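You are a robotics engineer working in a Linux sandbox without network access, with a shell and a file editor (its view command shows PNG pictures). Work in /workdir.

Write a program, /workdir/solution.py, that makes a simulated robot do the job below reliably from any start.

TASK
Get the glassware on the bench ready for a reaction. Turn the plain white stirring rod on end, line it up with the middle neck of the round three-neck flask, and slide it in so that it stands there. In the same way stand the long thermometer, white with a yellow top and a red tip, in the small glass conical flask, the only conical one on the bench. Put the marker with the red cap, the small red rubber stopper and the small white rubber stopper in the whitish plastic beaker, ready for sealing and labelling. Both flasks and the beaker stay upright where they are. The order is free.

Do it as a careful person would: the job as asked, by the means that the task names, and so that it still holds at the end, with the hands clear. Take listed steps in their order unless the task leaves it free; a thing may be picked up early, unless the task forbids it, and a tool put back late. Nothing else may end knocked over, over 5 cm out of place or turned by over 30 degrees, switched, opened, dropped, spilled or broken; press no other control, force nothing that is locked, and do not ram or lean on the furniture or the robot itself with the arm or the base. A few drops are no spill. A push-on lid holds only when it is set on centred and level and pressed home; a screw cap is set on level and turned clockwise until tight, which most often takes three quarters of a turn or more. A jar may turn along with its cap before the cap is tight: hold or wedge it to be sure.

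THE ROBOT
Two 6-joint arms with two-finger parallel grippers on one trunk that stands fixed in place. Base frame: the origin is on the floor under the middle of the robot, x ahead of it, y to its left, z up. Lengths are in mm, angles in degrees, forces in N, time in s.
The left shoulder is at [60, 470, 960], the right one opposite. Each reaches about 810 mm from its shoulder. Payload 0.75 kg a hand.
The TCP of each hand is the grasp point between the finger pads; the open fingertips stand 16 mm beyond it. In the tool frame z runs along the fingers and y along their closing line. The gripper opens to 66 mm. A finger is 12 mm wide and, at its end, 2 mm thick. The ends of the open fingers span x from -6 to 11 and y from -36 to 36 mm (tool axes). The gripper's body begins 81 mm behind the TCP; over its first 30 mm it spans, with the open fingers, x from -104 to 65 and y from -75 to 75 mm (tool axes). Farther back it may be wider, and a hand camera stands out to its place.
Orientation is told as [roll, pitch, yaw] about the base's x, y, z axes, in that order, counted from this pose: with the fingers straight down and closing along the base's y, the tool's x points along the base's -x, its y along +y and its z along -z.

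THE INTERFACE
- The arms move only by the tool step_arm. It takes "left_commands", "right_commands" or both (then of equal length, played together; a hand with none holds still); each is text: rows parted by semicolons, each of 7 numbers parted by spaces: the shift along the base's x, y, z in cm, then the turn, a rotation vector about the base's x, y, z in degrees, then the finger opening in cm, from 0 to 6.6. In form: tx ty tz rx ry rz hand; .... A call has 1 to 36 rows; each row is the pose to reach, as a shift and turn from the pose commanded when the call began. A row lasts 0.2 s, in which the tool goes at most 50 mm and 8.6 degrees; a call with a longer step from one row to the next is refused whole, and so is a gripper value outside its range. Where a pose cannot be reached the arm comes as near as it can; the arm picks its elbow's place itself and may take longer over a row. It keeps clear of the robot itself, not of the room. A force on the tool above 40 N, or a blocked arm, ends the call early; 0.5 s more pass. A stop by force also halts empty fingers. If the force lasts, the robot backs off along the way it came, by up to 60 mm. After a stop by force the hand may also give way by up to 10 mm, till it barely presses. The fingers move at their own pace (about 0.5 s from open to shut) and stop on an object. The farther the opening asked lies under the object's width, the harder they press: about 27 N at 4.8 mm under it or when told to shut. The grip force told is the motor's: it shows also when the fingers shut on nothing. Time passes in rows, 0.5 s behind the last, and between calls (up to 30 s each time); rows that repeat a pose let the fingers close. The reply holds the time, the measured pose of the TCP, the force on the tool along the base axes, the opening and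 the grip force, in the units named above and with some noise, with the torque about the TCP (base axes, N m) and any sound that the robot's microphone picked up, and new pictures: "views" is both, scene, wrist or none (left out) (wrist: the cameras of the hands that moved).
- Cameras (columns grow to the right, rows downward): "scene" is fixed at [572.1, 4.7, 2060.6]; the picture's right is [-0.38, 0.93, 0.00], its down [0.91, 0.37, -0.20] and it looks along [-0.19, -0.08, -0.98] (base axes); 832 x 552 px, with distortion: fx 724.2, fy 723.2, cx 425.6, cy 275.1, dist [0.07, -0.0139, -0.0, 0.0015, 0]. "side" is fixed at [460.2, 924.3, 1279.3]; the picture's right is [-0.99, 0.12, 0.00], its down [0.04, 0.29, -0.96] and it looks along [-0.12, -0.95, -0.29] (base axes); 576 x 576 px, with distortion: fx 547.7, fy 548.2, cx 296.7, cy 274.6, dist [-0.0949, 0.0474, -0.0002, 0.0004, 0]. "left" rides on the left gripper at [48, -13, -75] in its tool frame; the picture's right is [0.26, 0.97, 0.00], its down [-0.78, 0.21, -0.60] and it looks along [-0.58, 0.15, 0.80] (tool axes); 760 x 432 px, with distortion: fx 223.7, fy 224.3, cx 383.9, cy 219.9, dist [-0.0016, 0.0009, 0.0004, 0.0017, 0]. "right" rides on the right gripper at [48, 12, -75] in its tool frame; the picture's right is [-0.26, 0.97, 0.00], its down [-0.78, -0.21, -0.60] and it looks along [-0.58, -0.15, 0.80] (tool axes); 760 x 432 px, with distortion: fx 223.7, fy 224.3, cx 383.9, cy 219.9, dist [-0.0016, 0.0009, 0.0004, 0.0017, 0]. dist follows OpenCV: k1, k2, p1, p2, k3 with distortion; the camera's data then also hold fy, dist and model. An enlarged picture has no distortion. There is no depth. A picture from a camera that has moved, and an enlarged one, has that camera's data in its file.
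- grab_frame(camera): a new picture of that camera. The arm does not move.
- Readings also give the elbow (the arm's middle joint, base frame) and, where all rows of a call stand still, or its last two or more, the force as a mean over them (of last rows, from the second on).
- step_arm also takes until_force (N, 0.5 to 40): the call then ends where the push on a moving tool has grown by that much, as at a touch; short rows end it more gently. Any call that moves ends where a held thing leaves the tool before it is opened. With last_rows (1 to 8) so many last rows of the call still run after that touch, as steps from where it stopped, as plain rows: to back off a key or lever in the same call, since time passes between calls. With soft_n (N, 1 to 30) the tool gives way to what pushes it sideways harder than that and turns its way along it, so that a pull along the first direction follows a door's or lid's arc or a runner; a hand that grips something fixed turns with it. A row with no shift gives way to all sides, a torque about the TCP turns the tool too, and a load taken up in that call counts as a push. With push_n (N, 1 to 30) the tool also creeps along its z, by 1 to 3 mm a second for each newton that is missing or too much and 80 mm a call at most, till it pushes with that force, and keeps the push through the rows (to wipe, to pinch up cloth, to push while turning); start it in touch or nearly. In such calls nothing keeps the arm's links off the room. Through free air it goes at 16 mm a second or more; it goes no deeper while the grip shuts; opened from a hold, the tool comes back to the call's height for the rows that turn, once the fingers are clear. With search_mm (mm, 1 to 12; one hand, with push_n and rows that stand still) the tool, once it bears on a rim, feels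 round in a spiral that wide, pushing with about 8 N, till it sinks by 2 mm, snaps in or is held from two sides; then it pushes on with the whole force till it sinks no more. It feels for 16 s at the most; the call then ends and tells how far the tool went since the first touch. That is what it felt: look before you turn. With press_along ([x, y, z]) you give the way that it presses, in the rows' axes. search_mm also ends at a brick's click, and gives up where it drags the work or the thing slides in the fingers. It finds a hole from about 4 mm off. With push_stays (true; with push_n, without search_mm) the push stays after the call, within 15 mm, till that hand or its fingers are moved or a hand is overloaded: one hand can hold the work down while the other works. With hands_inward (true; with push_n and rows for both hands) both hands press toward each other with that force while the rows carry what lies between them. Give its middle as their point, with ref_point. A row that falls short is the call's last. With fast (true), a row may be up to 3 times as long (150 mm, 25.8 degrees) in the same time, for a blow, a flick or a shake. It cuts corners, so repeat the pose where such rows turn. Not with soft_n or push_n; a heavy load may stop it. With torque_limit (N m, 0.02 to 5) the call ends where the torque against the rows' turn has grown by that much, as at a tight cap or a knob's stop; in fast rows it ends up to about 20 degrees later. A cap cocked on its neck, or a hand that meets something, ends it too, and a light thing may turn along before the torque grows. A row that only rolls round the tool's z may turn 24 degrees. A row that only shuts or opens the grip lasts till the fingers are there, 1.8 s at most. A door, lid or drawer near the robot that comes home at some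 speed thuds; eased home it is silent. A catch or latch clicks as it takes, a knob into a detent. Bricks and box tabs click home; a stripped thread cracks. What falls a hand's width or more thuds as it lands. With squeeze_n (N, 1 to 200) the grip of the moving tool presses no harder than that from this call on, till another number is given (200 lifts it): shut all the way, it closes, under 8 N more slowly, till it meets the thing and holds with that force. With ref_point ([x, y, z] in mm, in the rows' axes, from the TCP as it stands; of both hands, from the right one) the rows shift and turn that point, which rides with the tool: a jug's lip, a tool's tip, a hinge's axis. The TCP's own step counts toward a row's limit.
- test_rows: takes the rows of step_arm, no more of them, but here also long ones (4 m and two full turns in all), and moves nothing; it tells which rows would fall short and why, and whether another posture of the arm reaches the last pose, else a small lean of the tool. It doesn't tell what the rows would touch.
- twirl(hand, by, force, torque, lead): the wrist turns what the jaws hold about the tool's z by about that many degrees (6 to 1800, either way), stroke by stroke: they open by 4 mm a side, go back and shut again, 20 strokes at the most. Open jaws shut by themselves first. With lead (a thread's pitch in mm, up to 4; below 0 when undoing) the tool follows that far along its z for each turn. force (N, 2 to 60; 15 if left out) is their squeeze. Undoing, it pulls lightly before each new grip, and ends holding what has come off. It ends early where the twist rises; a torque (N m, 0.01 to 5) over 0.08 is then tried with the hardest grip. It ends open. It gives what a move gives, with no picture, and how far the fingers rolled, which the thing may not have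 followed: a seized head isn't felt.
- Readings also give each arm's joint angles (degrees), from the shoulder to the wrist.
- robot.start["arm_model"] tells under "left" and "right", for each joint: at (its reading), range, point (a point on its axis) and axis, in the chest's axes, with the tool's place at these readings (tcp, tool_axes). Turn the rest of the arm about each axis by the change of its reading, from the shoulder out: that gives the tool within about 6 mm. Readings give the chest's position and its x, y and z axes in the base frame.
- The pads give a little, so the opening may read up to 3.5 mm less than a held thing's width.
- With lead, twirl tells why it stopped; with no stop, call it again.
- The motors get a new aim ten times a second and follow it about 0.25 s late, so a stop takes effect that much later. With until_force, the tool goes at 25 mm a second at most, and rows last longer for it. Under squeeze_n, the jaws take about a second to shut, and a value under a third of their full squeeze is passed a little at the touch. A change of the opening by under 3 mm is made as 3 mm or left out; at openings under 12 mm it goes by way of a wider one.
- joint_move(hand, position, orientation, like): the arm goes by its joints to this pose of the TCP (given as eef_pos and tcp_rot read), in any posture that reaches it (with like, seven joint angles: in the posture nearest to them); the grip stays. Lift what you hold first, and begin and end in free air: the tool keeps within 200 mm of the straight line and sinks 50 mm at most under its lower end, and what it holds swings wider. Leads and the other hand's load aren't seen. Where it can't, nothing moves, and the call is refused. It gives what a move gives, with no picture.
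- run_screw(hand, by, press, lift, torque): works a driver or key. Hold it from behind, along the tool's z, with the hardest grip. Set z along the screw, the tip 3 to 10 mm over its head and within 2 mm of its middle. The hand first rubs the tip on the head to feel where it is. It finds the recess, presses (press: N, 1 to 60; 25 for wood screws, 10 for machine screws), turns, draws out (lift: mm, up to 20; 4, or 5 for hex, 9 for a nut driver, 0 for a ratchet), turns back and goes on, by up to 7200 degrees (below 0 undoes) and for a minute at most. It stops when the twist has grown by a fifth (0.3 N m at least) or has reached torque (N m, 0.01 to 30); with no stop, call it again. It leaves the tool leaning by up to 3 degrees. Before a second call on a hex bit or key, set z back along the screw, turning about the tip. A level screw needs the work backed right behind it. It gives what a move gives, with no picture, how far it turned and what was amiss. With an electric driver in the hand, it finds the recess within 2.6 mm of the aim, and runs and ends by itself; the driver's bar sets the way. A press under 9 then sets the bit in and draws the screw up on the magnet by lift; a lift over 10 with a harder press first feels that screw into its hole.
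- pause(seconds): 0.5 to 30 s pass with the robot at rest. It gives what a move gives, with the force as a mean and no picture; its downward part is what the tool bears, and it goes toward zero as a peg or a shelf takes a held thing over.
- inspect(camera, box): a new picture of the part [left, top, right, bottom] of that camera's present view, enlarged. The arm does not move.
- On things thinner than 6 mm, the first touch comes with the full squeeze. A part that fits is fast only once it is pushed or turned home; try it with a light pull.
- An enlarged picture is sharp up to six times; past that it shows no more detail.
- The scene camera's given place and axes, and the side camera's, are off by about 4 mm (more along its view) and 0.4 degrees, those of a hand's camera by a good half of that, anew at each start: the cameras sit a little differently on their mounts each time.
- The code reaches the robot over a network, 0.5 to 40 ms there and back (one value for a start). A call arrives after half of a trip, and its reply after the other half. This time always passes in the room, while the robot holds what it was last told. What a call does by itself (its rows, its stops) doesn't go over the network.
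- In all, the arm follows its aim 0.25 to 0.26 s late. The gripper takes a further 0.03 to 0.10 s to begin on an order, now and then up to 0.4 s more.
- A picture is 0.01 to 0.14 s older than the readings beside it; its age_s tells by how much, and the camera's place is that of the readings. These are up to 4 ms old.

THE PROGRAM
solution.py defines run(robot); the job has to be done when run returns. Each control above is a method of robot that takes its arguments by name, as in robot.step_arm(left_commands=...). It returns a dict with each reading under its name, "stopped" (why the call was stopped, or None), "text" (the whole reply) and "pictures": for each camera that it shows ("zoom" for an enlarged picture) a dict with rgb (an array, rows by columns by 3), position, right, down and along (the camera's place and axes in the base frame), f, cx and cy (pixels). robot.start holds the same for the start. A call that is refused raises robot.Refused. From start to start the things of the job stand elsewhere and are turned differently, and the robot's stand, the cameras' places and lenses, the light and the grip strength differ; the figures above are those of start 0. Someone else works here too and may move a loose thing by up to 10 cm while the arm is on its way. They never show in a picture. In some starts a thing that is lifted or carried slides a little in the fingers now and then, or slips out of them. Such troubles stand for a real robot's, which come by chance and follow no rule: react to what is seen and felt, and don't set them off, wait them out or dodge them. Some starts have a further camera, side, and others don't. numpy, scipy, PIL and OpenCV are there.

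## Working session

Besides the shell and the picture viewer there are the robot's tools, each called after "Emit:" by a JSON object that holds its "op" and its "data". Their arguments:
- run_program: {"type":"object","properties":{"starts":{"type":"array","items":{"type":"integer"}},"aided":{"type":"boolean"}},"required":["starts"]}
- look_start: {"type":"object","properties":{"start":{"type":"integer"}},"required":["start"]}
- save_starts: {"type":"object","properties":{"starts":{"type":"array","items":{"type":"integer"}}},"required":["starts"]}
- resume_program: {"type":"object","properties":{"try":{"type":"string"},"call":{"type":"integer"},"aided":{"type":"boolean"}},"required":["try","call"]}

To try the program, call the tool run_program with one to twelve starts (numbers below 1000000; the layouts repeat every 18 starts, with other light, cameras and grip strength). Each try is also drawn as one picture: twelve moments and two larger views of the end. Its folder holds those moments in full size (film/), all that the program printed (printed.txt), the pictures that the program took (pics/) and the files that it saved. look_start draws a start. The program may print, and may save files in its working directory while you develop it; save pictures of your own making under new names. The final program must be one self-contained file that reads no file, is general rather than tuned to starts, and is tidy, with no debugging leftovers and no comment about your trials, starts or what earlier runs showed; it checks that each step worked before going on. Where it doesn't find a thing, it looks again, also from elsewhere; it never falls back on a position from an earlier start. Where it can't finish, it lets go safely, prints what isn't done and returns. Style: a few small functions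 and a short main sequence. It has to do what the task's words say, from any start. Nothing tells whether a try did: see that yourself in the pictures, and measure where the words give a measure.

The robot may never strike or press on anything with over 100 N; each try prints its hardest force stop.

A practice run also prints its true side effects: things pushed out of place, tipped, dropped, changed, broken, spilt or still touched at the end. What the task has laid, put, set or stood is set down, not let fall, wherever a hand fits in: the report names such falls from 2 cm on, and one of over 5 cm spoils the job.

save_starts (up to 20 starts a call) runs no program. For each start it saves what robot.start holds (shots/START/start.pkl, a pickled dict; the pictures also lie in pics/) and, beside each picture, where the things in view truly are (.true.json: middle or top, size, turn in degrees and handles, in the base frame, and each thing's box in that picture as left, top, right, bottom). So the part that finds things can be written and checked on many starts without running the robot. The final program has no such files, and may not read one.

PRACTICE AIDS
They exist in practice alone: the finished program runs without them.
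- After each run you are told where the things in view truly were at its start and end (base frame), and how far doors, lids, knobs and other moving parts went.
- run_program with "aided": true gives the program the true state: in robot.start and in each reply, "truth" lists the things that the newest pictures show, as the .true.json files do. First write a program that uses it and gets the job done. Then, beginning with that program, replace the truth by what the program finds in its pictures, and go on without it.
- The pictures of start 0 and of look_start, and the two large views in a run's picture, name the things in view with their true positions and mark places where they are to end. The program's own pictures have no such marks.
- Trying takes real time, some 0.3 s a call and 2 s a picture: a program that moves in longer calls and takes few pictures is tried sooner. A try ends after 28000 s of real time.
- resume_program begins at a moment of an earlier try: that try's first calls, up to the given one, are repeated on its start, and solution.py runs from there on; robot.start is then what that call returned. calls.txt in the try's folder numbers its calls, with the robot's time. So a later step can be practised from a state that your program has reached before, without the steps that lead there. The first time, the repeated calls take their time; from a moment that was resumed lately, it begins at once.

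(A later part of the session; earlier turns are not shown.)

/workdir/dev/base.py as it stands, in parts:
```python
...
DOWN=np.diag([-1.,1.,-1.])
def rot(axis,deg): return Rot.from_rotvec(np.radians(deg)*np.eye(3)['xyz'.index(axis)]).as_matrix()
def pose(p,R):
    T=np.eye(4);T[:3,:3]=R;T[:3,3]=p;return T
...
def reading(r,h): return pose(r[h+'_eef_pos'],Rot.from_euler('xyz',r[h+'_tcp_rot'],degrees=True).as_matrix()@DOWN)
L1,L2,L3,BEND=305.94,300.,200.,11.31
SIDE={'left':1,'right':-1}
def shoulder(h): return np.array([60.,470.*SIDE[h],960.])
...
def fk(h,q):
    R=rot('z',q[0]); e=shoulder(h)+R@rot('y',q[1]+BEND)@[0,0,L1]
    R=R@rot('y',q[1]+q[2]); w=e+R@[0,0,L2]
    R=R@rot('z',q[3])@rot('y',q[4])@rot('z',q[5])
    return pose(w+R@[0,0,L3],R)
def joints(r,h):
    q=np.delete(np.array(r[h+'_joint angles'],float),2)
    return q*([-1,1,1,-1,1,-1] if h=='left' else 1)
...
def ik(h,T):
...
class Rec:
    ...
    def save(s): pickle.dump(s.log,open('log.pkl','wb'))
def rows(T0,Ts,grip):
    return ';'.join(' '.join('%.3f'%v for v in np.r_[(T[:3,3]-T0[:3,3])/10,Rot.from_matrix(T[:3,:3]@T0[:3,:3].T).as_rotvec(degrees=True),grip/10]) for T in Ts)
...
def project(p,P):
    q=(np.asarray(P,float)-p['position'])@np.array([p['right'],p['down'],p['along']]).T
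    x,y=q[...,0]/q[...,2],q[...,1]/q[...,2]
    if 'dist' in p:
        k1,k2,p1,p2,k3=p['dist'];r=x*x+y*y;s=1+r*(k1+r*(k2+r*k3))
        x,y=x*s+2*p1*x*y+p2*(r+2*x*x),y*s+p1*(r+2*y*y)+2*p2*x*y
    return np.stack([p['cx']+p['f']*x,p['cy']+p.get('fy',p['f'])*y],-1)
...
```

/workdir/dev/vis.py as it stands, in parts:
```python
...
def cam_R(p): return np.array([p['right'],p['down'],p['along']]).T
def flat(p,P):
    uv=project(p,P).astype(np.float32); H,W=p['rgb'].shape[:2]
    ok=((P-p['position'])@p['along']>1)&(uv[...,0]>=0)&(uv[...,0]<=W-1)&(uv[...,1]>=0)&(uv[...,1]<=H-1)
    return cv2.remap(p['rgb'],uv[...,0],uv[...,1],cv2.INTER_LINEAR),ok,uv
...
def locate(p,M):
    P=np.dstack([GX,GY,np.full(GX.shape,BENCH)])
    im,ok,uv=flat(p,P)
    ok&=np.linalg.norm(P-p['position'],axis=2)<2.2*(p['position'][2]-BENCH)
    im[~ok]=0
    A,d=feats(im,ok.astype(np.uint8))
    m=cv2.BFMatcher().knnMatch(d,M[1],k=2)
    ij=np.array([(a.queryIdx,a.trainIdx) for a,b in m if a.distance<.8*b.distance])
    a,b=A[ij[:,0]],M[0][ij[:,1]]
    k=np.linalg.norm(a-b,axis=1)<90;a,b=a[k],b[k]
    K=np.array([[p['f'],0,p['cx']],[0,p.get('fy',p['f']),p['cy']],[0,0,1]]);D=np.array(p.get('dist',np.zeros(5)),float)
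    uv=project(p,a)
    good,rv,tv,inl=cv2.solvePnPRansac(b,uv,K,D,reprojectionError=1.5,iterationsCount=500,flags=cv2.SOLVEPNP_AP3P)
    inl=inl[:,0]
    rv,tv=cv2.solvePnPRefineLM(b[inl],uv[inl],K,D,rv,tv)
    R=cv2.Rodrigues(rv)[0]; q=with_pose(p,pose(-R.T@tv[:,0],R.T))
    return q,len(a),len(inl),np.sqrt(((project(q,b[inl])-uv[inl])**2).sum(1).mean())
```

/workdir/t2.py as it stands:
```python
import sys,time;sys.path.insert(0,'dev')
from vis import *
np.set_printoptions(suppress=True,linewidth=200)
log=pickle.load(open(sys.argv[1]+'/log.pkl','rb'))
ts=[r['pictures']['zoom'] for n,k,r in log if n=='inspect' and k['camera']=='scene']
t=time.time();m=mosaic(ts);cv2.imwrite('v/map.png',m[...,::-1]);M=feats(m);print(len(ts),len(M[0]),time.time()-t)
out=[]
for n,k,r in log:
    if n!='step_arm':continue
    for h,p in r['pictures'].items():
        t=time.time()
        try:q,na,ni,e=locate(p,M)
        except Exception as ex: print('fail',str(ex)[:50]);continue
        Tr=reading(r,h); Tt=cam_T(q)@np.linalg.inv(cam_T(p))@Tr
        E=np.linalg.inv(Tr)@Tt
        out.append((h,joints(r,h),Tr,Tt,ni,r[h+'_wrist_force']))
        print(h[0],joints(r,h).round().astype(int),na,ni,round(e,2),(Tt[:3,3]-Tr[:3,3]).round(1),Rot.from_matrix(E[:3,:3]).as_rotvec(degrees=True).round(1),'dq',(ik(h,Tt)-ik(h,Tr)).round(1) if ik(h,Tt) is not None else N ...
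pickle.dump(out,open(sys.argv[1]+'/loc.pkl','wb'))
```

View /workdir/v/map.png

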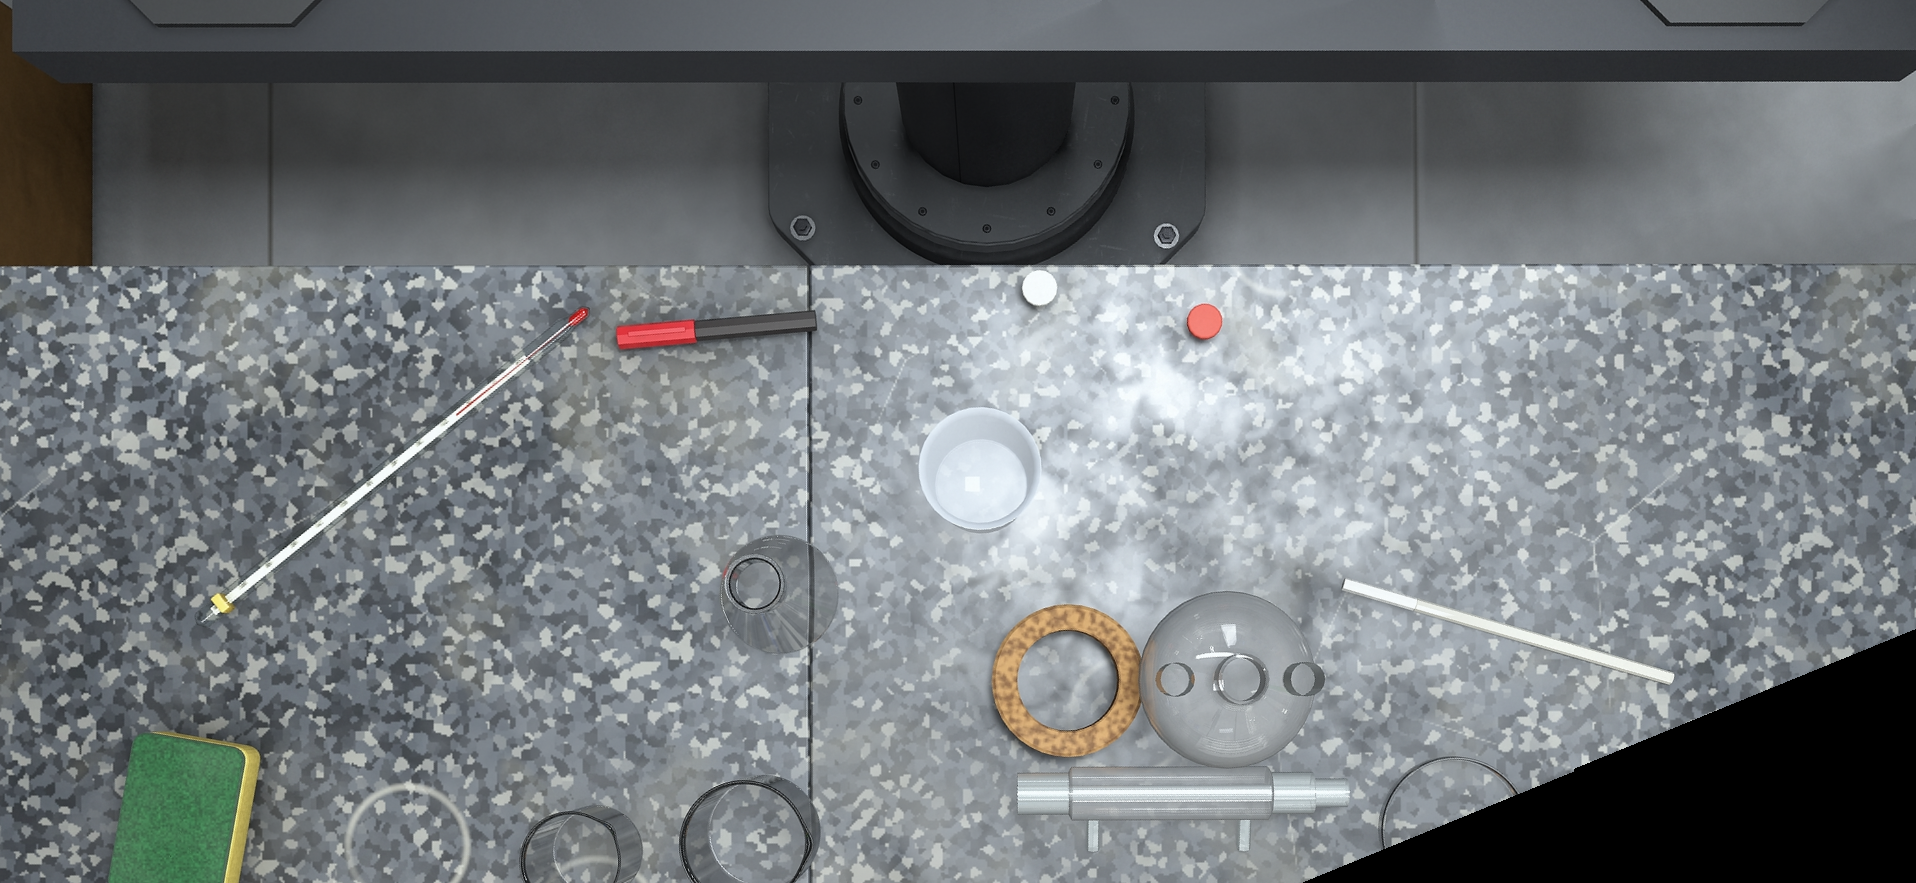

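```bash
cd /workdir; python3 - <<'E'
s=open('dev/vis.py').read()
i=s.index("    good,rv,tv,inl=");j=s.index("    R=cv2.Rodrigues(rv)")
s=s[:i]+"""    inl=cv2.findHomography(b[:,:2],a[:,:2],cv2.RANSAC,1.2)[1][:,0]>0
    R=cam_R(p).T; rv=cv2.Rodrigues(R)[0]; tv=(-R@p['position'])[:,None]
    ok,rv,tv=cv2.solvePnP(b[inl],uv[inl],K,D,rv,tv,True); inl=np.nonzero(inl)[0]
"""+s[j:]
s=s.replace("uv=project(p,P).astype","uv=np.clip(project(p,P),-9,9999).astype")
open('dev/vis.py','w').write(s)
E
python3 t2.py runs/003_start0 | cut -c1-130; python3 t2.py runs/003_start9 >/dev/null
```

```text
10 11360 2.794442653656006
l [-22   4  82   0  94 -22] 311 292 0.46 [  3.4 -11.6   0.6] [-0.6 -2.4  3.5] dq [-2.2  0.1 -0.2  1.5 -1.9  1.4] 1.3
l [-21   7  78  -1  96  69] 272 258 0.45 [ 8.8 -9.4  1.2] [-2.   0.5  3.3] dq [-1.4  1.2 -1.8  1.1 -1.1  2.1] 1.3
l [-21   7  79   0  95  69] 289 275 0.44 [ 9.1 -9.7  1.5] [-2.1  0.5  3.3] dq [-1.4  1.2 -1.9  1.1 -1.1  2. ] 1.1
l [-21   6  80   0  95  68] 263 254 0.46 [ 9.1 -9.7  1.8] [-2.   0.5  3.4] dq [-1.4  1.2 -1.9  1.2 -1.   2.1] 1.0
l [ -22    7   76    0  100 -111] 298 279 0.42 [  5.9 -15.5   0.9] [ 2.  -0.5  3.3] dq [-2.3  1.2 -1.7  1.1 -1.1  1.1] 0.8
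l [ -34   43   25  -30  109 -152] 150 131 0.39 [  6.3 -17.6   0.7] [1.7 0.7 3.2] dq None 1.0
l [-37  15  72 -21  91 -76] 210 173 0.48 [  3.4 -15.1   1.7] [ 1.4 -1.7  3.7] dq [-1.8  1.3 -2.5  1.4 -1.3  1.6] 1.2
l [-19  10  61 -11 113  24] 284 269 0.42 [  6.2 -10.   -0.8] [-1.6 -1.3  3.1] dq [-1.5  0.6 -0.9  0.9 -1.8  2. ] 1.3
l [-21  -1  79 -23 114  86] 32 29 0.37 [ 10.6 -10.8  -2.4] [-1.8  0.9  3. ] dq [-1.4  1.5 -1.8  0.8 -2.   2. ] 0.9
l [-21  -1  79 -23 114  86] 24 23 0.44 [  9.9 -11.3  -2.8] [-1.8  0.9  3.1] dq [-1.5  1.4 -1.6  0.8 -2.1  2. ] 0.9
l [-21  -1  79 -23 114  87] 34 30 0.35 [ 10.5 -10.9  -2.6] [-1.7  0.8  3.1] dq [-1.4  1.6 -1.8  0.7 -2.   2. ] 0.9
l [-21  -1  78 -23 114  87] 32 30 0.44 [  9.4 -11.2  -3.3] [-1.9  1.   3.1] dq [-1.5  1.2 -1.3  0.9 -2.3  2. ] 0.9
l [-21  -1  79 -23 114  86] 25 24 0.38 [ 10.1 -11.3  -2.3] [-1.7  1.   3.1] dq [-1.5  1.5 -1.8  0.9 -2.   1.9] 0.9
l [-55  41  24  11 115 -94] 117 100 0.54 [  1.6 -18.    2.1] [ 1.8 -1.2  3.1] dq None 0.9
l [ -14   -7   94  -20   95 -128] 233 221 0.5 [  7.7 -15.5   1.3] [ 2.2 -0.2  3.5] dq [-3.1  1.2 -1.8  1.4 -2.   0.5] 0.8
l [ -19    3   76   -6  104 -148] 272 266 0.4 [  7.4 -16.    0.7] [2.1 0.8 3.3] dq [-2.6  1.3 -1.9  1.2 -1.4  0.9] 0.8
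l [ -47    7   73   29  102 -100] 232 209 0.39 [  3.2 -18.4   0.5] [ 2.  -1.2  3. ] dq [-2.2  2.1 -2.4  1.5 -0.4  1.6] 0.7
l [ -47    7   73   29  102 -100] 243 215 0.41 [  3.  -19.    0.5] [ 1.9 -1.4  3.1] dq [-2.3  2.2 -2.5  1.8 -0.3  1.6] 0.8
l [ -46    7   73   29  101 -100] 242 217 0.4 [  3.  -18.5   0.4] [ 2.  -1.3  3.1] dq [-2.3  2.  -2.3  1.6 -0.4  1.6] 0.7
l [ -46    7   72   29  102 -100] 256 237 0.41 [  3.1 -18.6   0.4] [ 2.  -1.4  3.1] dq [-2.3  2.1 -2.3  1.7 -0.4  1.6] 0.7
l [ -46    7   72   29  102 -100] 241 217 0.41 [  2.9 -18.8   0.2] [ 2.  -1.4  3.1] dq [-2.3  2.1 -2.2  1.7 -0.5  1.5] 0.7
l [-34  -3  80  14 112  39] 233 210 0.34 [  7.4 -10.7   2.1] [-2.2 -0.9  3. ] dq [-1.5  1.1 -1.7  1.  -1.2  2. ] 1.1
l [ -21   17   61    3  103 -132] 365 351 0.42 [  6.6 -16.1   1.2] [2.1 0.3 3.2] dq [-2.2  1.5 -2.5  1.3 -0.7  1.4] 0.9
l [-26  -5  89 -25  98  97] 24 21 0.41 [ 10.3 -11.1  -1.4] [-1.5  1.4  3.3] dq [-1.5  1.5 -1.8  1.2 -2.1  2. ] 0.9
l [-51  18  48  13 108  22] 94 73 0.37 [  5.4 -11.    3.4] [-1.8 -1.6  3. ] dq [-0.9  1.7 -3.   1.3 -0.7  2.9] 1.2
l [-51  19  47  13 108  22] 110 83 0.35 [  5.2 -11.1   4. ] [-1.8 -1.6  3. ] dq [-0.9  1.7 -3.2  1.3 -0.5  2.9] 1.2
l [-51  19  48  13 108  22] 106 90 0.39 [  5.7 -11.6   3.7] [-1.8 -1.5  3.1] dq [-0.9  2.  -3.7  1.4 -0.3  3. ] 1.3
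l [-51  19  48  13 108  22] 102 90 0.34 [  5.2 -11.5   3. ] [-1.9 -1.6  3. ] dq [-1.   1.6 -2.8  1.4 -0.9  2.8] 1.1
l [-51  19  48  13 108  22] 109 96 0.38 [  5.6 -11.9   3.6] [-1.8 -1.5  3.1] dq [-1.   2.1 -3.7  1.4 -0.3  3. ] 1.2
l [ -34    6   84   16   98 -118] 281 261 0.46 [  5.9 -18.    0.9] [ 2.1 -0.4  3.3] dq [-2.4  1.9 -2.5  1.1 -0.4  1.4] 1.0
l [ -61   11   72   14   97 -113] 80 62 0.48 [  2.5 -18.5   2.2] [ 2.2 -0.5  3.4] dq [-1.5  2.5 -3.7  1.3 -0.3  2.4] 0.9
r [ 27  -2  80 -13  96 -69] 1012 936 0.32 [ 3.7 -8.4  0.6] [ 0.6 -1.3 -0.5] dq [-2.1 -0.7  0.6  1.3 -1.3 -2.4] 1.4
r [ 28  23  55  17  85 111] 1535 1503 0.29 [ 9.5 -9.3  3.2] [-1.   1.1 -0.6] dq [-1.8  0.1 -0.4  1.3 -0.5 -2.3] 1.4
r [26 -7 89 -2 85 19] 1140 1105 0.29 [ 7.2 -4.8  2.7] [-1.3 -0.9 -0.4] dq [-1.9  0.1 -0.5  1.4 -0.9 -2.4] 1.1
r [ 56  -1  90 -13  70  85] 652 620 0.28 [ 6.7 -5.   3.1] [-1.2  0.6 -0.1] dq [-1.8 -0.8  0.5  1.5 -1.3 -2.4] 1.0
r [ 55   0  90 -12  70  85] 664 610 0.3 [ 6.8 -4.8  3.1] [-1.2  0.6 -0.1] dq [-1.8 -0.7  0.4  1.5 -1.3 -2.3] 1.1
r [ 55   0  90 -12  70  85] 636 579 0.31 [ 7.  -5.1  3.2] [-1.3  0.6 -0.1] dq [-1.9 -0.8  0.5  1.6 -1.3 -2.4] 1.1
r [ 55   0  89 -12  70  85] 670 628 0.3 [ 6.8 -4.6  3. ] [-1.2  0.6 -0.1] dq [-1.8 -0.7  0.4  1.5 -1.3 -2.3] 1.0
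r [ 56   0  89 -12  70  85] 644 610 0.3 [ 6.8 -4.6  3. ] [-1.3  0.6 -0.1] dq [-1.8 -0.7  0.5  1.5 -1.3 -2.3] 1.1
r [ 40  -2  90  12  84 -88] 264 246 0.42 [ 3.4 -8.5  3. ] [ 1.  -1.  -0.4] dq [-2.  -1.1  1.   1.3 -0.4 -2.5] 0.9
r [ 23   1  74   4 119  -3] 762 727 0.26 [ 6.5 -5.3  1.1] [-0.8 -1.2 -0.9] dq [-1.7  0.2 -0.6  0.6 -0.6 -2.3] 1.2
r [15  3 84 14 83 59] 1156 1128 0.32 [ 9.9 -7.7  3.2] [-1.5 -0.1 -0.6] dq [-1.8  0.6 -1.1  1.  -0.4 -2.3] 1.1
r [  16   27   50   16  115 -103] 705 688 0.38 [  4.6 -10.9   0.7] [ 1.3 -0.7 -0.9] dq [-1.8 -0.5  0.7  0.7 -0.8 -2.5] 0.9
r [  16   28   49   16  116 -103] 716 688 0.37 [  4.7 -11.    1.3] [ 1.3 -0.8 -0.9] dq [-1.9 -0.4  0.5  0.7 -0.6 -2.4] 0.9
r [  17   28   48   16  116 -103] 717 692 0.36 [  4.9 -10.8   0.7] [ 1.3 -0.8 -1. ] dq [-1.8 -0.4  0.6  0.7 -0.7 -2.4] 0.9
r [  17   28   48   16  116 -103] 698 671 0.36 [  4.5 -11.1   0.9] [ 1.3 -0.8 -1. ] dq [-1.9 -0.5  0.8  0.7 -0.8 -2.5] 0.9
r [  17   28   50   15  116 -103] 701 680 0.39 [  4.8 -10.6   1.1] [ 1.3 -0.7 -1. ] dq [-1.8 -0.4  0.5  0.7 -0.7 -2.4] 0.9
r [ 28  11  75  22  92 -55] 615 592 0.42 [ 4.7 -7.6  3.7] [ 0.3 -1.5 -0.6] dq [-1.7 -0.6  0.5  1.1 -0.3 -2.1] 0.9
r [ 27  32  40  12 105 -55] 492 477 0.37 [ 2.9 -7.5  1.9] [ 0.5 -1.5 -0.7] dq [-1.3 -1.7  2.7  1.  -2.  -2. ] 1.0
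r [ 35   7  66 -16 100  59] 1086 1052 0.29 [ 7.9 -5.4  0.9] [-1.5 -0.1 -0.6] dq [-1.7 -0.2  0.1  1.  -1.6 -2.1] 1.0
r [42 28 44  1 96 87] 1041 1007 0.29 [ 8.2 -6.2  1.9] [-1.3  0.6 -0.6] dq [-1.5 -0.6  0.8  1.  -1.4 -2. ] 1.2
r [42 29 43  1 96 87] 1016 982 0.29 [ 8.3 -6.2  2.2] [-1.3  0.6 -0.6] dq [-1.5 -0.6  0.8  1.  -1.4 -2. ] 1.1
r [42 30 42  1 96 87] 1018 966 0.29 [ 8.2 -6.1  2.1] [-1.3  0.6 -0.6] dq [-1.5 -0.6  0.8  1.1 -1.5 -2. ] 1.1
r [42 30 40  1 97 87] 1013 970 0.3 [ 8.2 -6.3  2. ] [-1.3  0.6 -0.6] dq [-1.5 -0.7  1.   1.  -1.6 -2. ] 1.1
r [42 30 43  1 96 87] 1008 968 0.3 [ 8.3 -6.1  1.9] [-1.3  0.6 -0.6] dq [-1.5 -0.6  0.9  1.  -1.5 -2. ] 1.4
r [ 38  16  67 -11  79 -18] 691 676 0.36 [ 4.  -5.5  1. ] [-0.4 -1.4 -0.2] dq [-1.3 -0.9  1.3  1.2 -1.8 -1.6] 1.0
r [ 42  27  41 -28 114  11] 932 915 0.3 [ 6.5 -5.6 -1.7] [-1.2 -0.9 -0.8] dq [-1.3 -1.2  2.1  1.3 -2.5 -1.1] 0.9
```

```bash
cd /workdir; cat > t3.py <<'E'
import sys;sys.path.insert(0,'dev')
from vis import *
from scipy.optimize import least_squares
np.set_printoptions(suppress=True,linewidth=200,precision=2)
def se(v): return pose(v[:3],Rot.from_rotvec(v[3:],degrees=True).as_matrix())
def lever(h,q):
    # gravity torque per joint for point masses, normalised
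    R0=rot('z',q[0]);S=shoulder(h); e=S+R0@rot('y',q[1]+BEND)@[0,0,L1]; R=R0@rot('y',q[1]+q[2]); w=e+R@[0,0,L2]
    T=fk(h,q); c=T[:3,3]+T[:3,:3]@[-10,0,-125]
    ax=[[0,0,1],R0[:,1],R0[:,1],R[:,2],(R@rot('z',q[3]))[:,1],T[:3,2]]; pt=[S,S,e,w,w,w]
    ms=[(0.8,S+.7*(e-S),1),(0.9,e+.55*(w-e),2),(0.8,c,5)]
    return np.array([sum(m*np.cross((p-pt[j])/1000,[0,0,-9.8])@ax[j] for m,p,k in ms if k>=j) for j in range(6)])
for run in sys.argv[1:]:
    D=pickle.load(open(run+'/loc.pkl','rb')); D=[d for d in D if d[4]>50]
    G=[lever(d[0],d[1]) for d in D]
    for mode in (0,1):
        def res(x):
            out=[]
            for (h,q,Tr,Tt,n,f),g in zip(D,G):
                y=x[7:25] if h=='left' else x[25:43]
                T=fk(h,q+y[:6]+mode*y[12:]*g)@np.linalg.inv(fk(h,q))@Tr
                T=pose([400,0,880],np.eye(3))@se(x[:6])@pose([-400,0,-880],np.eye(3))@T@se(y[6:12])
                p=(T[:3,3]-[400,0,880])*(1+x[6]/100)+[400,0,880]
                out.append(np.r_[p-Tt[:3,3],4*Rot.from_matrix(T[:3,:3]@Tt[:3,:3].T).as_rotvec(degrees=True)])
            return np.array(out)
        pr=np.r_[[10,10,1,.2,.2,.4,.5],np.tile(np.r_[[2]*6,[2.5]*3,[.25]*3,[1]*6],2)]
        s=least_squares(lambda x:np.r_[res(x).ravel(),.5*x/pr],np.zeros(43))
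        r=res(s.x); print(run,mode,'rms',np.sqrt((r**2).mean(0))/[1,1,1,4,4,4],'max',np.abs(r).max(0)/[1,1,1,4,4,4]); print(' W',s.x[:7]);print(' L',s.x[7:25]);print(' R',s.x[25:])
log=pickle.load(open(sys.argv[1]+'/log.pkl','rb'))
C={h:reading(log[0][2],h) for h in SIDE};prev={h:joints(log[0][2],h) for h in SIDE}
for n,k,r in log:
    if n!='step_arm':continue
    h='left' if 'left_commands' in k else 'right'
    v=np.array(k[h+'_commands'].split(';')[-1].split(),float)
    C[h]=pose(C[h][:3,3]+10*v[:3],Rot.from_rotvec(v[3:6],degrees=True).as_matrix()@C[h][:3,:3])
    q=joints(r,h);qc=ik(h,C[h])
    if h=='right': print(h[0],'moved',(q-prev[h]).round(1),'cmd-q',None if qc is None else (qc-q).round(1),'g',lever(h,q)[1:5].round(1))
    prev[h]=q
E
python3 t3.py runs/003_start0 runs/003_start9
```

```text
runs/003_start0 0 rms [0.31 0.43 0.45 0.1  0.09 0.06] max [1.04 0.92 1.06 0.28 0.25 0.16]
 W [  1.77 -11.74  -0.92  -0.11   0.03   0.19  -0.22]
 L [-0.44  0.04 -0.2   1.32 -1.62  3.22  3.67  1.25 -2.42 -0.05 -0.21  0.05  0.   -0.   -0.   -0.    0.    0.  ]
 R [-0.43  0.24 -0.64  0.98 -0.82 -0.7  -0.45  3.14 -0.38 -0.1  -0.14 -0.02  0.    0.    0.    0.    0.    0.  ]
runs/003_start0 1 rms [0.31 0.42 0.45 0.1  0.09 0.06] max [1.07 0.89 1.07 0.25 0.26 0.15]
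 W [  1.5  -11.62  -1.25  -0.1    0.06   0.2   -0.23]
 L [-0.43  0.15  0.14  1.31 -1.64  3.24  3.72  1.26 -2.75 -0.05 -0.19  0.05  0.   -0.01 -0.1  -0.26 -0.11  0.1 ]
 R [-0.44  0.23 -0.86  0.96 -0.82 -0.7  -0.39  3.13 -0.73 -0.09 -0.11 -0.02 -0.    0.    0.06 -0.23 -0.24 -0.23]
runs/003_start9 0 rms [0.31 0.2  0.29 0.05 0.07 0.04] max [0.81 0.61 0.82 0.12 0.21 0.12]
 W [-1.13 -3.87  0.05 -0.18  0.11 -0.06  0.02]
 L [ 0.35 -0.07 -0.23 -1.16 -1.04 -2.57 -2.38  3.43  3.65  0.03 -0.03 -0.04 -0.   -0.   -0.    0.   -0.   -0.  ]
 R [ 0.59 -0.11  0.23 -2.12 -1.38  1.79  0.81  0.86 -3.53  0.   -0.29  0.03  0.    0.    0.    0.    0.    0.  ]
runs/003_start9 1 rms [0.31 0.19 0.26 0.04 0.06 0.04] max [0.89 0.65 0.88 0.11 0.23 0.11]
 W [-1.66 -3.67 -0.15 -0.15  0.15 -0.05  0.  ]
 L [ 0.38  0.06 -1.   -1.16 -1.04 -2.54 -2.34  3.41  3.75  0.03 -0.02 -0.04  0.   -0.01  0.18 -0.07 -0.13 -0.05]
 R [ 0.57 -0.05 -0.78 -2.17 -1.35  1.78  0.83  0.86 -3.78  0.   -0.27  0.03 -0.   -0.    0.24 -0.18 -0.18 -0.3 ]
r moved [-34.5 -13.2   6.6  -0.1   6.1   0.3] cmd-q [ 0.  -0.8  1.  -0.  -0.2  0.1] g [1.1 3.5 0.  0.1]
r moved [ 61.6  30.9 -17.4 -13.  -18.9 -69.5] cmd-q [ 0.4  0.3 -0.8 -0.7 -0.3  0.2] g [5.  3.8 0.1 0.1]
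r moved [  0.4  24.2 -24.8  30.2 -11.5 179.8] cmd-q [-0.5 -0.8  0.8  1.3 -1.4 -0.7] g [ 7.7  3.9 -0.1  0.1]
r moved [ -1.8 -29.5  33.7 -18.6   0.  -92. ] cmd-q [-0.2 -1.4  0.   0.1  0.4 -0.2] g [4.5 4.  0.  0.2]
r moved [ 30.    6.1   0.9 -11.1 -14.5  66.5] cmd-q [-0.4  0.  -0.   0.8 -0.5 -0.3] g [5.3 4.  0.2 0.2]
r moved [-0.4  0.4  0.   0.3 -0.2 -0.2] cmd-q [-0.4 -0.  -0.4  0.7 -0.3 -0.6] g [5.3 4.  0.2 0.2]
r moved [ 0.   0.5 -0.3  0.   0.   0. ] cmd-q [-0.1 -0.1 -0.7  0.6 -0.2 -0.3] g [5.4 4.  0.2 0.2]
r moved [ 0.   0.  -0.5  0.   0.3  0. ] cmd-q [-0.1 -0.  -0.8  0.6  0.1 -0.4] g [5.4 4.  0.2 0.2]
r moved [0.2 0.  0.3 0.  0.  0.1] cmd-q [-0.2 -0.9  0.5  0.5 -0.6 -0.2] g [5.4 4.  0.2 0.2]
r moved [ -16.1   -2.6    0.7   24.3   14.2 -172.7] cmd-q [ 0.2 -1.7  0.4 -0.6 -0.1  0.2] g [ 4.9  3.9 -0.2  0.1]
r moved [-16.7   3.8 -15.7  -7.5  35.   84.4] cmd-q [-0.   0.3 -0.8 -0.2  0.6  0.1] g [ 5.1  3.6 -0.  -0.1]
r moved [ -8.1   1.7   9.9   9.8 -36.5  62.4] cmd-q [-0.7  0.2  0.3  0.9 -0.2 -0.3] g [ 5.6  3.9 -0.1  0.1]
r moved [   1.7   24.   -33.7    1.3   32.5 -161.9] cmd-q [ 0.3 -0.6  0.1 -0.6 -0.6 -0.6] g [ 7.8  3.6 -0.2 -0.1]
r moved [ 0.   0.9 -1.4  0.   0.6 -0.1] cmd-q [ 0.2 -0.6  0.1 -0.5 -0.6 -0.5] g [ 7.8  3.6 -0.2 -0.1]
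r moved [ 0.2  0.3 -0.6  0.   0.   0. ] cmd-q [ 0.4 -0.7  0.3 -0.5 -0.6 -0.1] g [ 7.9  3.6 -0.2 -0.1]
r moved [ 0.1  0.  -0.5  0.   0.4  0.2] cmd-q [ 0.3 -0.5 -0.1 -0.4 -0.2 -0.1] g [ 7.9  3.5 -0.2 -0.1]
r moved [ 0.   0.   2.1 -0.1 -0.9 -0.3] cmd-q [ 0.  -1.8  0.5 -0.5 -0.7 -0.4] g [ 7.9  3.6 -0.2 -0.1]
r moved [ 11.5 -16.9  24.8   6.4 -23.3  47.9] cmd-q [ 0.3 -2.   0.2 -0.1 -0.1  0.3] g [ 6.5  3.9 -0.3  0.1]
r moved [ -1.   20.5 -34.7  -9.8  12.5   0.2] cmd-q [ 0.   0.5 -2.4 -0.7  1.3  0.2] g [ 8.3  3.7 -0.2  0.1]
r moved [  7.8 -24.8  26.1 -28.1  -5.1 113.7] cmd-q [-0.2 -2.   0.6  0.4 -0.4  0.3] g [5.9 3.7 0.2 0.1]
r moved [  6.8  21.4 -22.   16.8  -3.9  28.2] cmd-q [-0.2 -0.1 -1.   0.8 -0.  -0.1] g [8.1 3.8 0.1 0.1]
r moved [ 0.   0.7 -1.4  0.   0.2  0. ] cmd-q [-0.5 -0.1 -0.9  0.9  0.3 -0.3] g [8.2 3.7 0.1 0.1]
r moved [ 0.   0.7 -1.1  0.   0.4  0. ] cmd-q [-0.2 -0.1 -1.   0.8  0.4 -0. ] g [8.2 3.7 0.1 0.1]
r moved [ 0.   0.5 -1.5  0.   1.   0. ] cmd-q [-0.2 -0.2 -0.8  0.8  0.3 -0. ] g [8.2 3.7 0.1 0.1]
r moved [ 0.1 -0.1  2.5  0.  -1.2  0. ] cmd-q [-0.3 -1.9  0.5  0.8 -0.4 -0.1] g [8.3 3.8 0.1 0.1]
r moved [  -3.9  -14.8   24.5  -11.3  -17.  -104.7] cmd-q [-0.  -1.9 -0.4 -0.5  0.6  0.1] g [7.1 4.  0.1 0.3]
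r moved [  4.1  11.5 -26.3 -17.8  34.6  28.8] cmd-q [ 0.   0.3 -1.4 -0.3  0.7  0.1] g [7.8 3.6 0.3 0.1]
r moved [-76.3 -59.3  55.7  28.3   1.6  -9.9] cmd-q [-0.4 -0.7  0.8  0.1  0.  -0.3] g [1.1 3.5 0.  0.1]
```

```bash
cd /workdir; cat > solution.py <<'E'
import sys;sys.path.insert(0,'/workdir/dev')
from base import *
np.set_printoptions(suppress=True,linewidth=200,precision=2)
def run(robot):
    rb=Rec(robot)
    try: main(rb)
    finally: rb.save()
def main(rb):
    out=[]
    for h,T in (('left',pose([400,250,1080],DOWN)),('left',pose([520,190,1180],rot('z',-60)@rot('y',-70)@DOWN)),('right',pose([480,-50,1050],rot('z',45)@rot('y',-15)@DOWN))):
        q0=ik(h,T); like=np.insert(q0*([-1,1,1,-1,1,-1] if h=='left' else 1),2,0)
        r=rb.joint_move(hand=h,position=list(T[:3,3]),orientation=list(Rot.from_matrix(T[:3,:3]@DOWN).as_euler('xyz',degrees=True)),like=list(like))
        out.append((h,'jm',q0,ik(h,reading(r,h)),joints(r,h),r['time'],r[h+'_wrist_force'],r[h+'_torque']))
        C=T
        sg=np.array([1,1,-1,1,1,1])
        seq=list(np.arange(0,3.01,.5))+['p','p']+list(np.arange(2.5,-3.01,-.5))+['p','p']+list(np.arange(-2.5,0.01,.5))+[4,0,-4,0]
        for d in seq:
            if d=='p': r=rb.pause(seconds=4)
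            else:
                qc=q0+d*sg*[1,1,1,1,1,1]; T1=fk(h,qc)
                n=1 if np.abs(qc-ik(h,C)).max()<1 else 3
                Ts=[fk(h,ik(h,C)+(qc-ik(h,C))*(k+1)/n) for k in range(n)]
                r=rb.step_arm(**{h+'_commands':rows(C,Ts,66)}); C=T1
            out.append((h,d,ik(h,C),ik(h,reading(r,h)),joints(r,h),r['time'],r[h+'_wrist_force'],r[h+'_torque']))
    pickle.dump(out,open('out.pkl','wb'))
E
```

```text
(no output)
```

Emit:
{"op": "run_program", "data": {"starts": [9,24], "aided": true}}

```text
start 9: the program crashed; ended at 87 s after 68 calls; force stops 0; side effects: none; picture: runs/004_start9/film.png
truly, at the start (base frame, mm): red septum middle [366.0, 46.0, 887.0], turned 115.0 degrees; plastic beaker middle [370.0, -55.0, 927.0], turned -149.0 degrees; white septum middle [333.0, 255.0, 887.0], turned 133.0 degrees; red marker middle [458.0, -218.0, 887.0], turned -91.0 degrees; white stirring rod middle [472.0, 336.0, 884.0], turned -8.0 degrees; clean three-neck flask middle [570.0, 140.0, 943.0], turned -90.0 degrees; lab thermometer middle [456.0, -325.0, 885.0], turned -21.0 degrees; conical flask middle [489.0, -128.0, 942.0], turned -56.0 degrees; gas ballast knob middle [535.0, -800.0, 1054.0], turned to 0.0 degrees (shut 0.0, open 180.0); sponge middle [650.0, -470.0, 896.0]; cork ring middle [570.0, 50.0, 891.0], turned -90.0 degrees
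truly, at the end (base frame, mm): red septum middle [366.0, 46.0, 887.0], turned 115.0 degrees; plastic beaker middle [370.0, -55.0, 927.0], turned -149.0 degrees; white septum middle [333.0, 255.0, 887.0], turned 133.0 degrees; red marker middle [458.0, -218.0, 887.0], turned -91.0 degrees; white stirring rod middle [472.0, 336.0, 884.0], turned -8.0 degrees; clean three-neck flask middle [570.0, 140.0, 943.0], turned -90.0 degrees; lab thermometer middle [456.0, -325.0, 885.0], turned -21.0 degrees; conical flask middle [489.0, -128.0, 942.0], turned -56.0 degrees; test tube middle [739.0, 209.0, 959.0], turned 158.0 degrees; test tube middle [739.0, 239.0, 959.0], turned 158.0 degrees; test tube middle [743.0, 179.0, 959.0], turned 119.0 degrees; straight condenser middle [646.0, 118.0, 892.0], turned 180.0 degrees; test tube middle [743.0, 118.0, 959.0], turned 107.0 degrees; cork ring middle [570.0, 50.0, 891.0], turned -90.0 degrees; test tube middle [775.0, 209.0, 959.0], turned 119.0 degrees; test tube middle [775.0, 148.0, 959.0], turned 108.0 degrees
truly, parts that move: gas ballast knob turns from 0 (shut) to 180 (open) degrees: 0 at the start, 0 to 0 on the way, 0 at the end; bench cleaner bottle trigger turns from 0 (shut) to 20 (open) degrees: -0 at the start, -0 to -0 on the way, -0 at the end
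Traceback (most recent call last):
  File "solution.py", line 6, in run
    try: main(rb)
         ~~~~^^^^
  File "solution.py", line 11, in main
    q0=ik(h,T); like=np.insert(q0*([-1,1,1,-1,1,-1] if h=='left' else 1),2,0)
                               ~~^^~~~~~~~~~~~~~~~~~~~~~~~~~~~~~~~~~~~~~
TypeError: unsupported operand type(s) for *: 'NoneType' and 'int'

start 24: the program crashed; ended at 86 s after 68 calls; force stops 0; side effects: none; picture: runs/004_start24/film.png
truly, at the start (base frame, mm): red septum middle [476.0, -10.0, 887.0], turned 156.0 degrees; plastic beaker middle [405.0, 108.0, 927.0], turned -157.0 degrees; white septum middle [362.0, 206.0, 887.0], turned 81.0 degrees; red marker middle [392.0, -59.0, 887.0], turned -168.0 degrees; white stirring rod middle [420.0, 375.0, 884.0], turned 175.0 degrees; clean three-neck flask middle [570.0, 190.0, 943.0], turned -90.0 degrees; lab thermometer middle [430.0, -288.0, 885.0], turned 145.0 degrees; conical flask middle [492.0, -127.0, 942.0], turned -31.0 degrees; gas ballast knob middle [535.0, -750.0, 1054.0], turned to 0.0 degrees (shut 0.0, open 180.0); sponge middle [650.0, -420.0, 896.0]; cork ring middle [570.0, 100.0, 891.0], turned -90.0 degrees
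truly, at the end (base frame, mm): red septum middle [476.0, -10.0, 887.0], turned 156.0 degrees; plastic beaker middle [405.0, 108.0, 927.0], turned -157.0 degrees; white septum middle [362.0, 206.0, 887.0], turned 81.0 degrees; red marker middle [392.0, -59.0, 887.0], turned -168.0 degrees; white stirring rod middle [420.0, 375.0, 884.0], turned 175.0 degrees; clean three-neck flask middle [570.0, 190.0, 943.0], turned -90.0 degrees; lab thermometer middle [430.0, -288.0, 885.0], turned 145.0 degrees; conical flask middle [492.0, -127.0, 942.0], turned -31.0 degrees; cork ring middle [570.0, 100.0, 891.0], turned -90.0 degrees; straight condenser middle [646.0, 168.0, 892.0], turned 180.0 degrees; test tube middle [743.0, 168.0, 959.0], turned 107.0 degrees; test tube middle [743.0, 229.0, 959.0], turned 119.0 degrees; test tube middle [739.0, 259.0, 959.0], turned 158.0 degrees; test tube middle [739.0, 289.0, 959.0], turned 158.0 degrees; test tube middle [775.0, 198.0, 959.0], turned 108.0 degrees; test tube middle [773.0, 138.0, 959.0], turned 144.0 degrees
truly, parts that move: gas ballast knob turns from 0 (shut) to 180 (open) degrees: 0 at the start, 0 to 0 on the way, 0 at the end; tool drawer slides from 0 (shut) to 360 (open) mm: 0 at the start, 0 to 0 on the way, 0 at the end
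Traceback (most recent call last):
  File "solution.py", line 6, in run
    try: main(rb)
         ~~~~^^^^
  File "solution.py", line 11, in main
    q0=ik(h,T); like=np.insert(q0*([-1,1,1,-1,1,-1] if h=='left' else 1),2,0)
                               ~~^^~~~~~~~~~~~~~~~~~~~~~~~~~~~~~~~~~~~~~
TypeError: unsupported operand type(s) for *: 'NoneType' and 'int'
```

```bash
cd /workdir; cat > t4.py <<'E'
import sys;sys.path.insert(0,'dev')
from base import *
import matplotlib
E
python3 -c "import matplotlib" ; cat > t4.py <<'E'
import sys;sys.path.insert(0,'dev')
from base import *
np.set_printoptions(suppress=True,linewidth=200,precision=1,formatter={'float':lambda v:'%5.1f'%v})
outs=[]
for run in sys.argv[1:]:
  log=pickle.load(open(run+'/log.pkl','rb'));o=[]
  for n,k,r in log[1:]:
    h='left'
    if n=='joint_move': C=pose(k['position'],Rot.from_euler('xyz',k['orientation'],degrees=True).as_matrix()@DOWN); q0=ik(h,C); o.append(str(q0))
    if n=='step_arm':
        v=np.array(k[h+'_commands'].split(';')[-1].split(),float)
        C=pose(C[:3,3]+10*v[:3],Rot.from_rotvec(v[3:6],degrees=True).as_matrix()@C[:3,:3])
    o.append('%s %4.1f %s'%(n[0],(ik(h,C)-q0)[0],(joints(r,h)-q0)*[1,1,-1,1,1,1]))
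  outs.append(o)
for a,b in zip(*outs): print(a,'|',b[7:])
E
python3 t4.py runs/004_start9 runs/004_start24
```

```text
[-32.9   9.1  74.5  -0.0  96.4 -32.9] |   9.1  74.5  -0.0  96.4 -32.9]
j  0.0 [ -0.2   2.3   0.2  -0.1   0.1  -0.3] | [ -0.2   2.5   0.5  -0.1   0.5   0.0]
s  0.0 [ -0.1   2.2  -0.0  -0.1   0.0  -0.3] | [ -0.1   2.4   0.3  -0.1   0.3   0.0]
s  0.5 [  0.3   2.2  -0.0   0.3   0.1   0.2] | [  0.3   2.4   0.3   0.3   0.3   0.4]
s  1.0 [  0.7   2.2   0.2   1.1   0.7   0.6] | [  0.8   2.4   0.3   0.7   0.7   0.9]
s  1.5 [  1.4   2.2   0.6   1.5   1.2   1.3] | [  1.2   2.4   0.7   1.4   1.2   1.3]
s  2.0 [  1.9   2.2   1.0   1.8   1.5   1.9] | [  1.7   2.4   1.0   1.8   1.5   1.9]
s  2.5 [  2.5   2.8   1.8   2.1   2.3   2.5] | [  2.4   2.7   1.7   2.2   2.1   2.5]
s  3.0 [  3.0   3.2   2.2   2.7   2.7   3.0] | [  2.9   3.4   2.6   2.7   3.0   3.1]
p  3.0 [  3.0   3.3   2.4   3.0   2.8   3.0] | [  3.0   3.5   2.8   2.7   3.1   3.1]
p  3.0 [  3.0   3.3   2.5   3.0   2.8   3.0] | [  3.0   3.6   3.0   2.7   3.2   3.1]
s  2.5 [  2.6   3.3   2.5   2.8   2.8   2.6] | [  2.6   3.6   3.0   2.7   3.1   2.8]
s  2.0 [  2.1   3.3   2.5   2.2   2.5   2.0] | [  2.2   3.6   2.5   2.1   2.5   2.3]
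s  1.5 [  1.7   3.3   2.0   1.6   2.2   1.6] | [  1.7   3.6   2.0   1.6   2.0   1.9]
s  1.0 [  1.2   3.3   1.5   1.2   1.6   1.1] | [  1.1   3.5   1.4   1.2   1.3   1.3]
s  0.5 [  0.6   2.8   0.8   0.8   0.9   0.4] | [  0.5   2.8   0.5   0.8   0.6   0.7]
s  0.0 [  0.2   2.4   0.3   0.1   0.5   0.1] | [  0.1   2.4   0.2   0.2   0.3   0.3]
s -0.5 [ -0.4   1.6  -0.4  -0.2  -0.2  -0.4] | [ -0.5   1.8  -0.4  -0.2  -0.4  -0.2]
s -1.0 [ -0.7   1.4  -0.6  -0.9  -0.3  -0.8] | [ -0.9   1.4  -1.0  -0.6  -0.9  -0.7]
s -1.5 [ -1.4   0.8  -1.2  -1.1  -0.9  -1.5] | [ -1.3   0.9  -1.4  -1.4  -1.2  -1.0]
s -2.0 [ -1.7   0.1  -2.0  -2.1  -1.8  -1.7] | [ -1.9   0.3  -1.9  -1.7  -1.7  -1.6]
s -2.5 [ -2.4  -0.5  -2.6  -2.3  -2.4  -2.4] | [ -2.3  -0.0  -2.2  -2.4  -2.1  -2.0]
s -3.0 [ -2.9  -0.9  -3.0  -2.9  -2.8  -2.9] | [ -2.7  -0.6  -2.8  -3.0  -2.7  -2.5]
p -3.0 [ -2.9  -1.1  -3.2  -3.0  -2.9  -2.9] | [ -2.9  -0.7  -3.0  -3.0  -2.8  -2.6]
p -3.0 [ -3.0  -1.2  -3.3  -3.0  -2.9  -2.9] | [ -2.9  -0.8  -3.0  -3.1  -2.8  -2.6]
s -2.5 [ -2.8  -1.2  -3.3  -2.4  -2.8  -2.9] | [ -2.5  -0.9  -3.0  -2.9  -2.8  -2.6]
s -2.0 [ -2.2  -1.2  -2.9  -2.2  -2.3  -2.2] | [ -2.1  -0.9  -2.7  -2.0  -2.2  -2.3]
s -1.5 [ -1.6  -1.2  -2.5  -1.8  -1.9  -1.7] | [ -1.7  -0.9  -2.1  -1.6  -1.6  -1.9]
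s -1.0 [ -1.2  -1.0  -2.1  -1.1  -1.5  -1.3] | [ -1.2  -0.6  -1.7  -1.2  -1.1  -1.4]
s -0.5 [ -0.7  -0.5  -1.7  -0.7  -1.1  -0.8] | [ -0.6  -0.1  -1.1  -0.8  -0.6  -0.8]
s  0.0 [ -0.1   0.2  -0.8  -0.2  -0.2  -0.2] | [  0.0   0.1  -1.1  -0.3  -0.5  -0.2]
s  4.0 [  3.9   4.0   2.8   3.7   3.4   3.9] | [  3.9   4.2   3.2   3.7   3.8   3.8]
s  0.0 [ -0.1   2.2   0.2   0.3   0.3  -0.1] | [  0.1   2.4   0.3   0.2   0.2   0.1]
s -4.0 [ -3.9  -1.9  -3.8  -4.0  -3.5  -3.8] | [ -3.7  -1.9  -4.0  -3.9  -4.0  -3.6]
s  0.0 [ -0.2  -0.0  -1.2  -0.2  -0.6  -0.1] | [ -0.2   0.2  -1.0  -0.1  -0.5  -0.3]
[-17.8   4.7  86.4 -62.5  45.4  70.7] |   4.7  86.4 -62.5  45.4  70.7]
j  0.0 [ -0.2   2.3   0.3   0.9   0.3  -0.5] | [ -0.1   2.4   0.4   0.9   0.5  -0.7]
s  0.0 [ -0.1   2.3   0.3   0.4   0.3  -0.2] | [ -0.1   2.4   0.4   0.9   0.5  -0.7]
s  0.5 [  0.5   2.3   0.3   0.5   0.6   0.4] | [  0.5   2.4   0.4   0.9   0.8   0.2]
s  1.0 [  0.9   2.3   0.3   1.0   0.8   0.9] | [  0.9   2.4   0.4   1.2   1.0   1.2]
s  1.5 [  1.3   2.3   0.7   1.7   1.1   1.2] | [  1.3   2.4   1.0   2.1   1.5   1.1]
s  2.0 [  2.0   2.3   1.2   1.8   2.1   2.0] | [  1.8   2.4   1.4   2.5   1.9   1.5]
s  2.5 [  2.3   2.7   1.8   2.7   2.3   2.2] | [  2.3   2.7   1.7   2.9   2.3   2.0]
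s  3.0 [  2.8   3.1   2.0   3.2   2.5   2.8] | [  2.9   3.2   2.2   3.1   3.0   2.9]
p  3.0 [  2.9   3.2   2.3   3.2   2.5   2.8] | [  3.0   3.3   2.4   3.2   3.1   2.9]
p  3.0 [  2.9   3.3   2.4   3.2   2.6   2.8] | [  3.0   3.4   2.6   3.2   3.1   2.9]
s  2.5 [  2.6   3.3   2.4   3.3   2.6   2.2] | [  2.6   3.4   2.6   3.1   3.0   2.7]
s  2.0 [  2.1   3.3   2.3   2.9   2.4   1.8] | [  2.3   3.4   2.6   2.8   2.6   2.0]
s  1.5 [  1.6   3.3   1.4   1.9   1.4   1.6] | [  1.7   3.4   1.7   2.2   1.7   1.7]
s  1.0 [  1.1   3.2   1.1   1.4   1.2   1.1] | [  1.3   3.4   1.5   1.3   1.6   1.5]
s  0.5 [  0.7   2.9   1.0   1.3   1.1   0.4] | [  0.6   3.1   0.9   1.0   0.8   0.7]
s  0.0 [  0.1   2.3   0.1   0.5   0.2   0.2] | [  0.1   2.4   0.2   0.8  -0.0   0.1]
s -0.5 [ -0.5   1.7  -0.4   0.2  -0.3  -0.7] | [ -0.2   2.1  -0.1  -0.1  -0.0  -0.1]
s -1.0 [ -0.8   1.5  -0.7  -0.4  -0.5  -1.0] | [ -0.7   1.4  -0.9  -0.9  -0.9  -0.5]
s -1.5 [ -1.3   0.7  -1.4  -1.0  -1.2  -1.4] | [ -1.2   0.9  -1.2  -1.0  -1.2  -1.0]
s -2.0 [ -1.7   0.1  -1.9  -1.2  -1.5  -2.1] | [ -1.8   0.4  -1.7  -1.2  -1.8  -2.0]
s -2.5 [ -2.2  -0.3  -2.4  -2.2  -2.0  -2.3] | [ -2.2  -0.1  -2.3  -2.3  -2.1  -2.0]
s -3.0 [ -2.8  -0.8  -2.7  -2.2  -2.6  -3.2] | [ -2.8  -0.7  -2.7  -2.5  -2.8  -3.2]
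p -3.0 [ -2.8  -0.9  -2.9  -2.2  -2.7  -3.2] | [ -2.8  -0.8  -3.0  -2.6  -2.9  -2.9]
p -3.0 [ -2.8  -1.0  -3.0  -2.2  -2.7  -3.2] | [ -2.9  -1.0  -3.1  -2.7  -2.9  -2.9]
s -2.5 [ -2.5  -1.1  -3.0  -2.4  -2.6  -2.2] | [ -2.7  -1.0  -3.1  -2.0  -2.7  -2.9]
s -2.0 [ -2.0  -1.1  -2.9  -2.1  -2.0  -2.1] | [ -2.1  -1.0  -2.7  -1.5  -2.0  -2.3]
s -1.5 [ -1.6  -1.1  -2.4  -1.4  -1.8  -1.5] | [ -1.6  -1.0  -2.0  -1.0  -1.5  -1.6]
s -1.0 [ -1.2  -0.9  -1.9  -0.5  -1.5  -1.1] | [ -1.1  -0.7  -1.8  -0.8  -1.1  -1.3]
s -0.5 [ -0.5  -0.2  -1.3  -0.6  -0.6  -0.1] | [ -0.7  -0.3  -1.4  -0.4  -0.8  -0.8]
s  0.0 [ -0.1   0.3  -0.7   0.3  -0.1  -0.2] | [ -0.1   0.2  -0.9   0.0  -0.0   0.0]
s  4.0 [  3.9   4.2   2.9   3.6   3.8   4.3] | [  3.9   4.0   2.9   4.1   4.0   4.0]
s  0.0 [  0.3   2.4   0.4   0.6   0.7   0.3] | [  0.2   2.4   0.3   0.6   0.4   0.1]
s -4.0 [ -3.8  -1.7  -3.8  -3.6  -3.7  -3.4] | [ -3.8  -1.6  -3.7  -3.3  -3.7  -4.0]
s  0.0 [ -0.1   0.3  -0.8  -0.1  -0.1   0.1] | [ -0.1   0.4  -0.8  -0.1  -0.1  -0.2]Traceback (most recent call last):
  File "<string>", line 1, in <module>
    import matplotlib
ModuleNotFoundError: No module named 'matplotlib'
```

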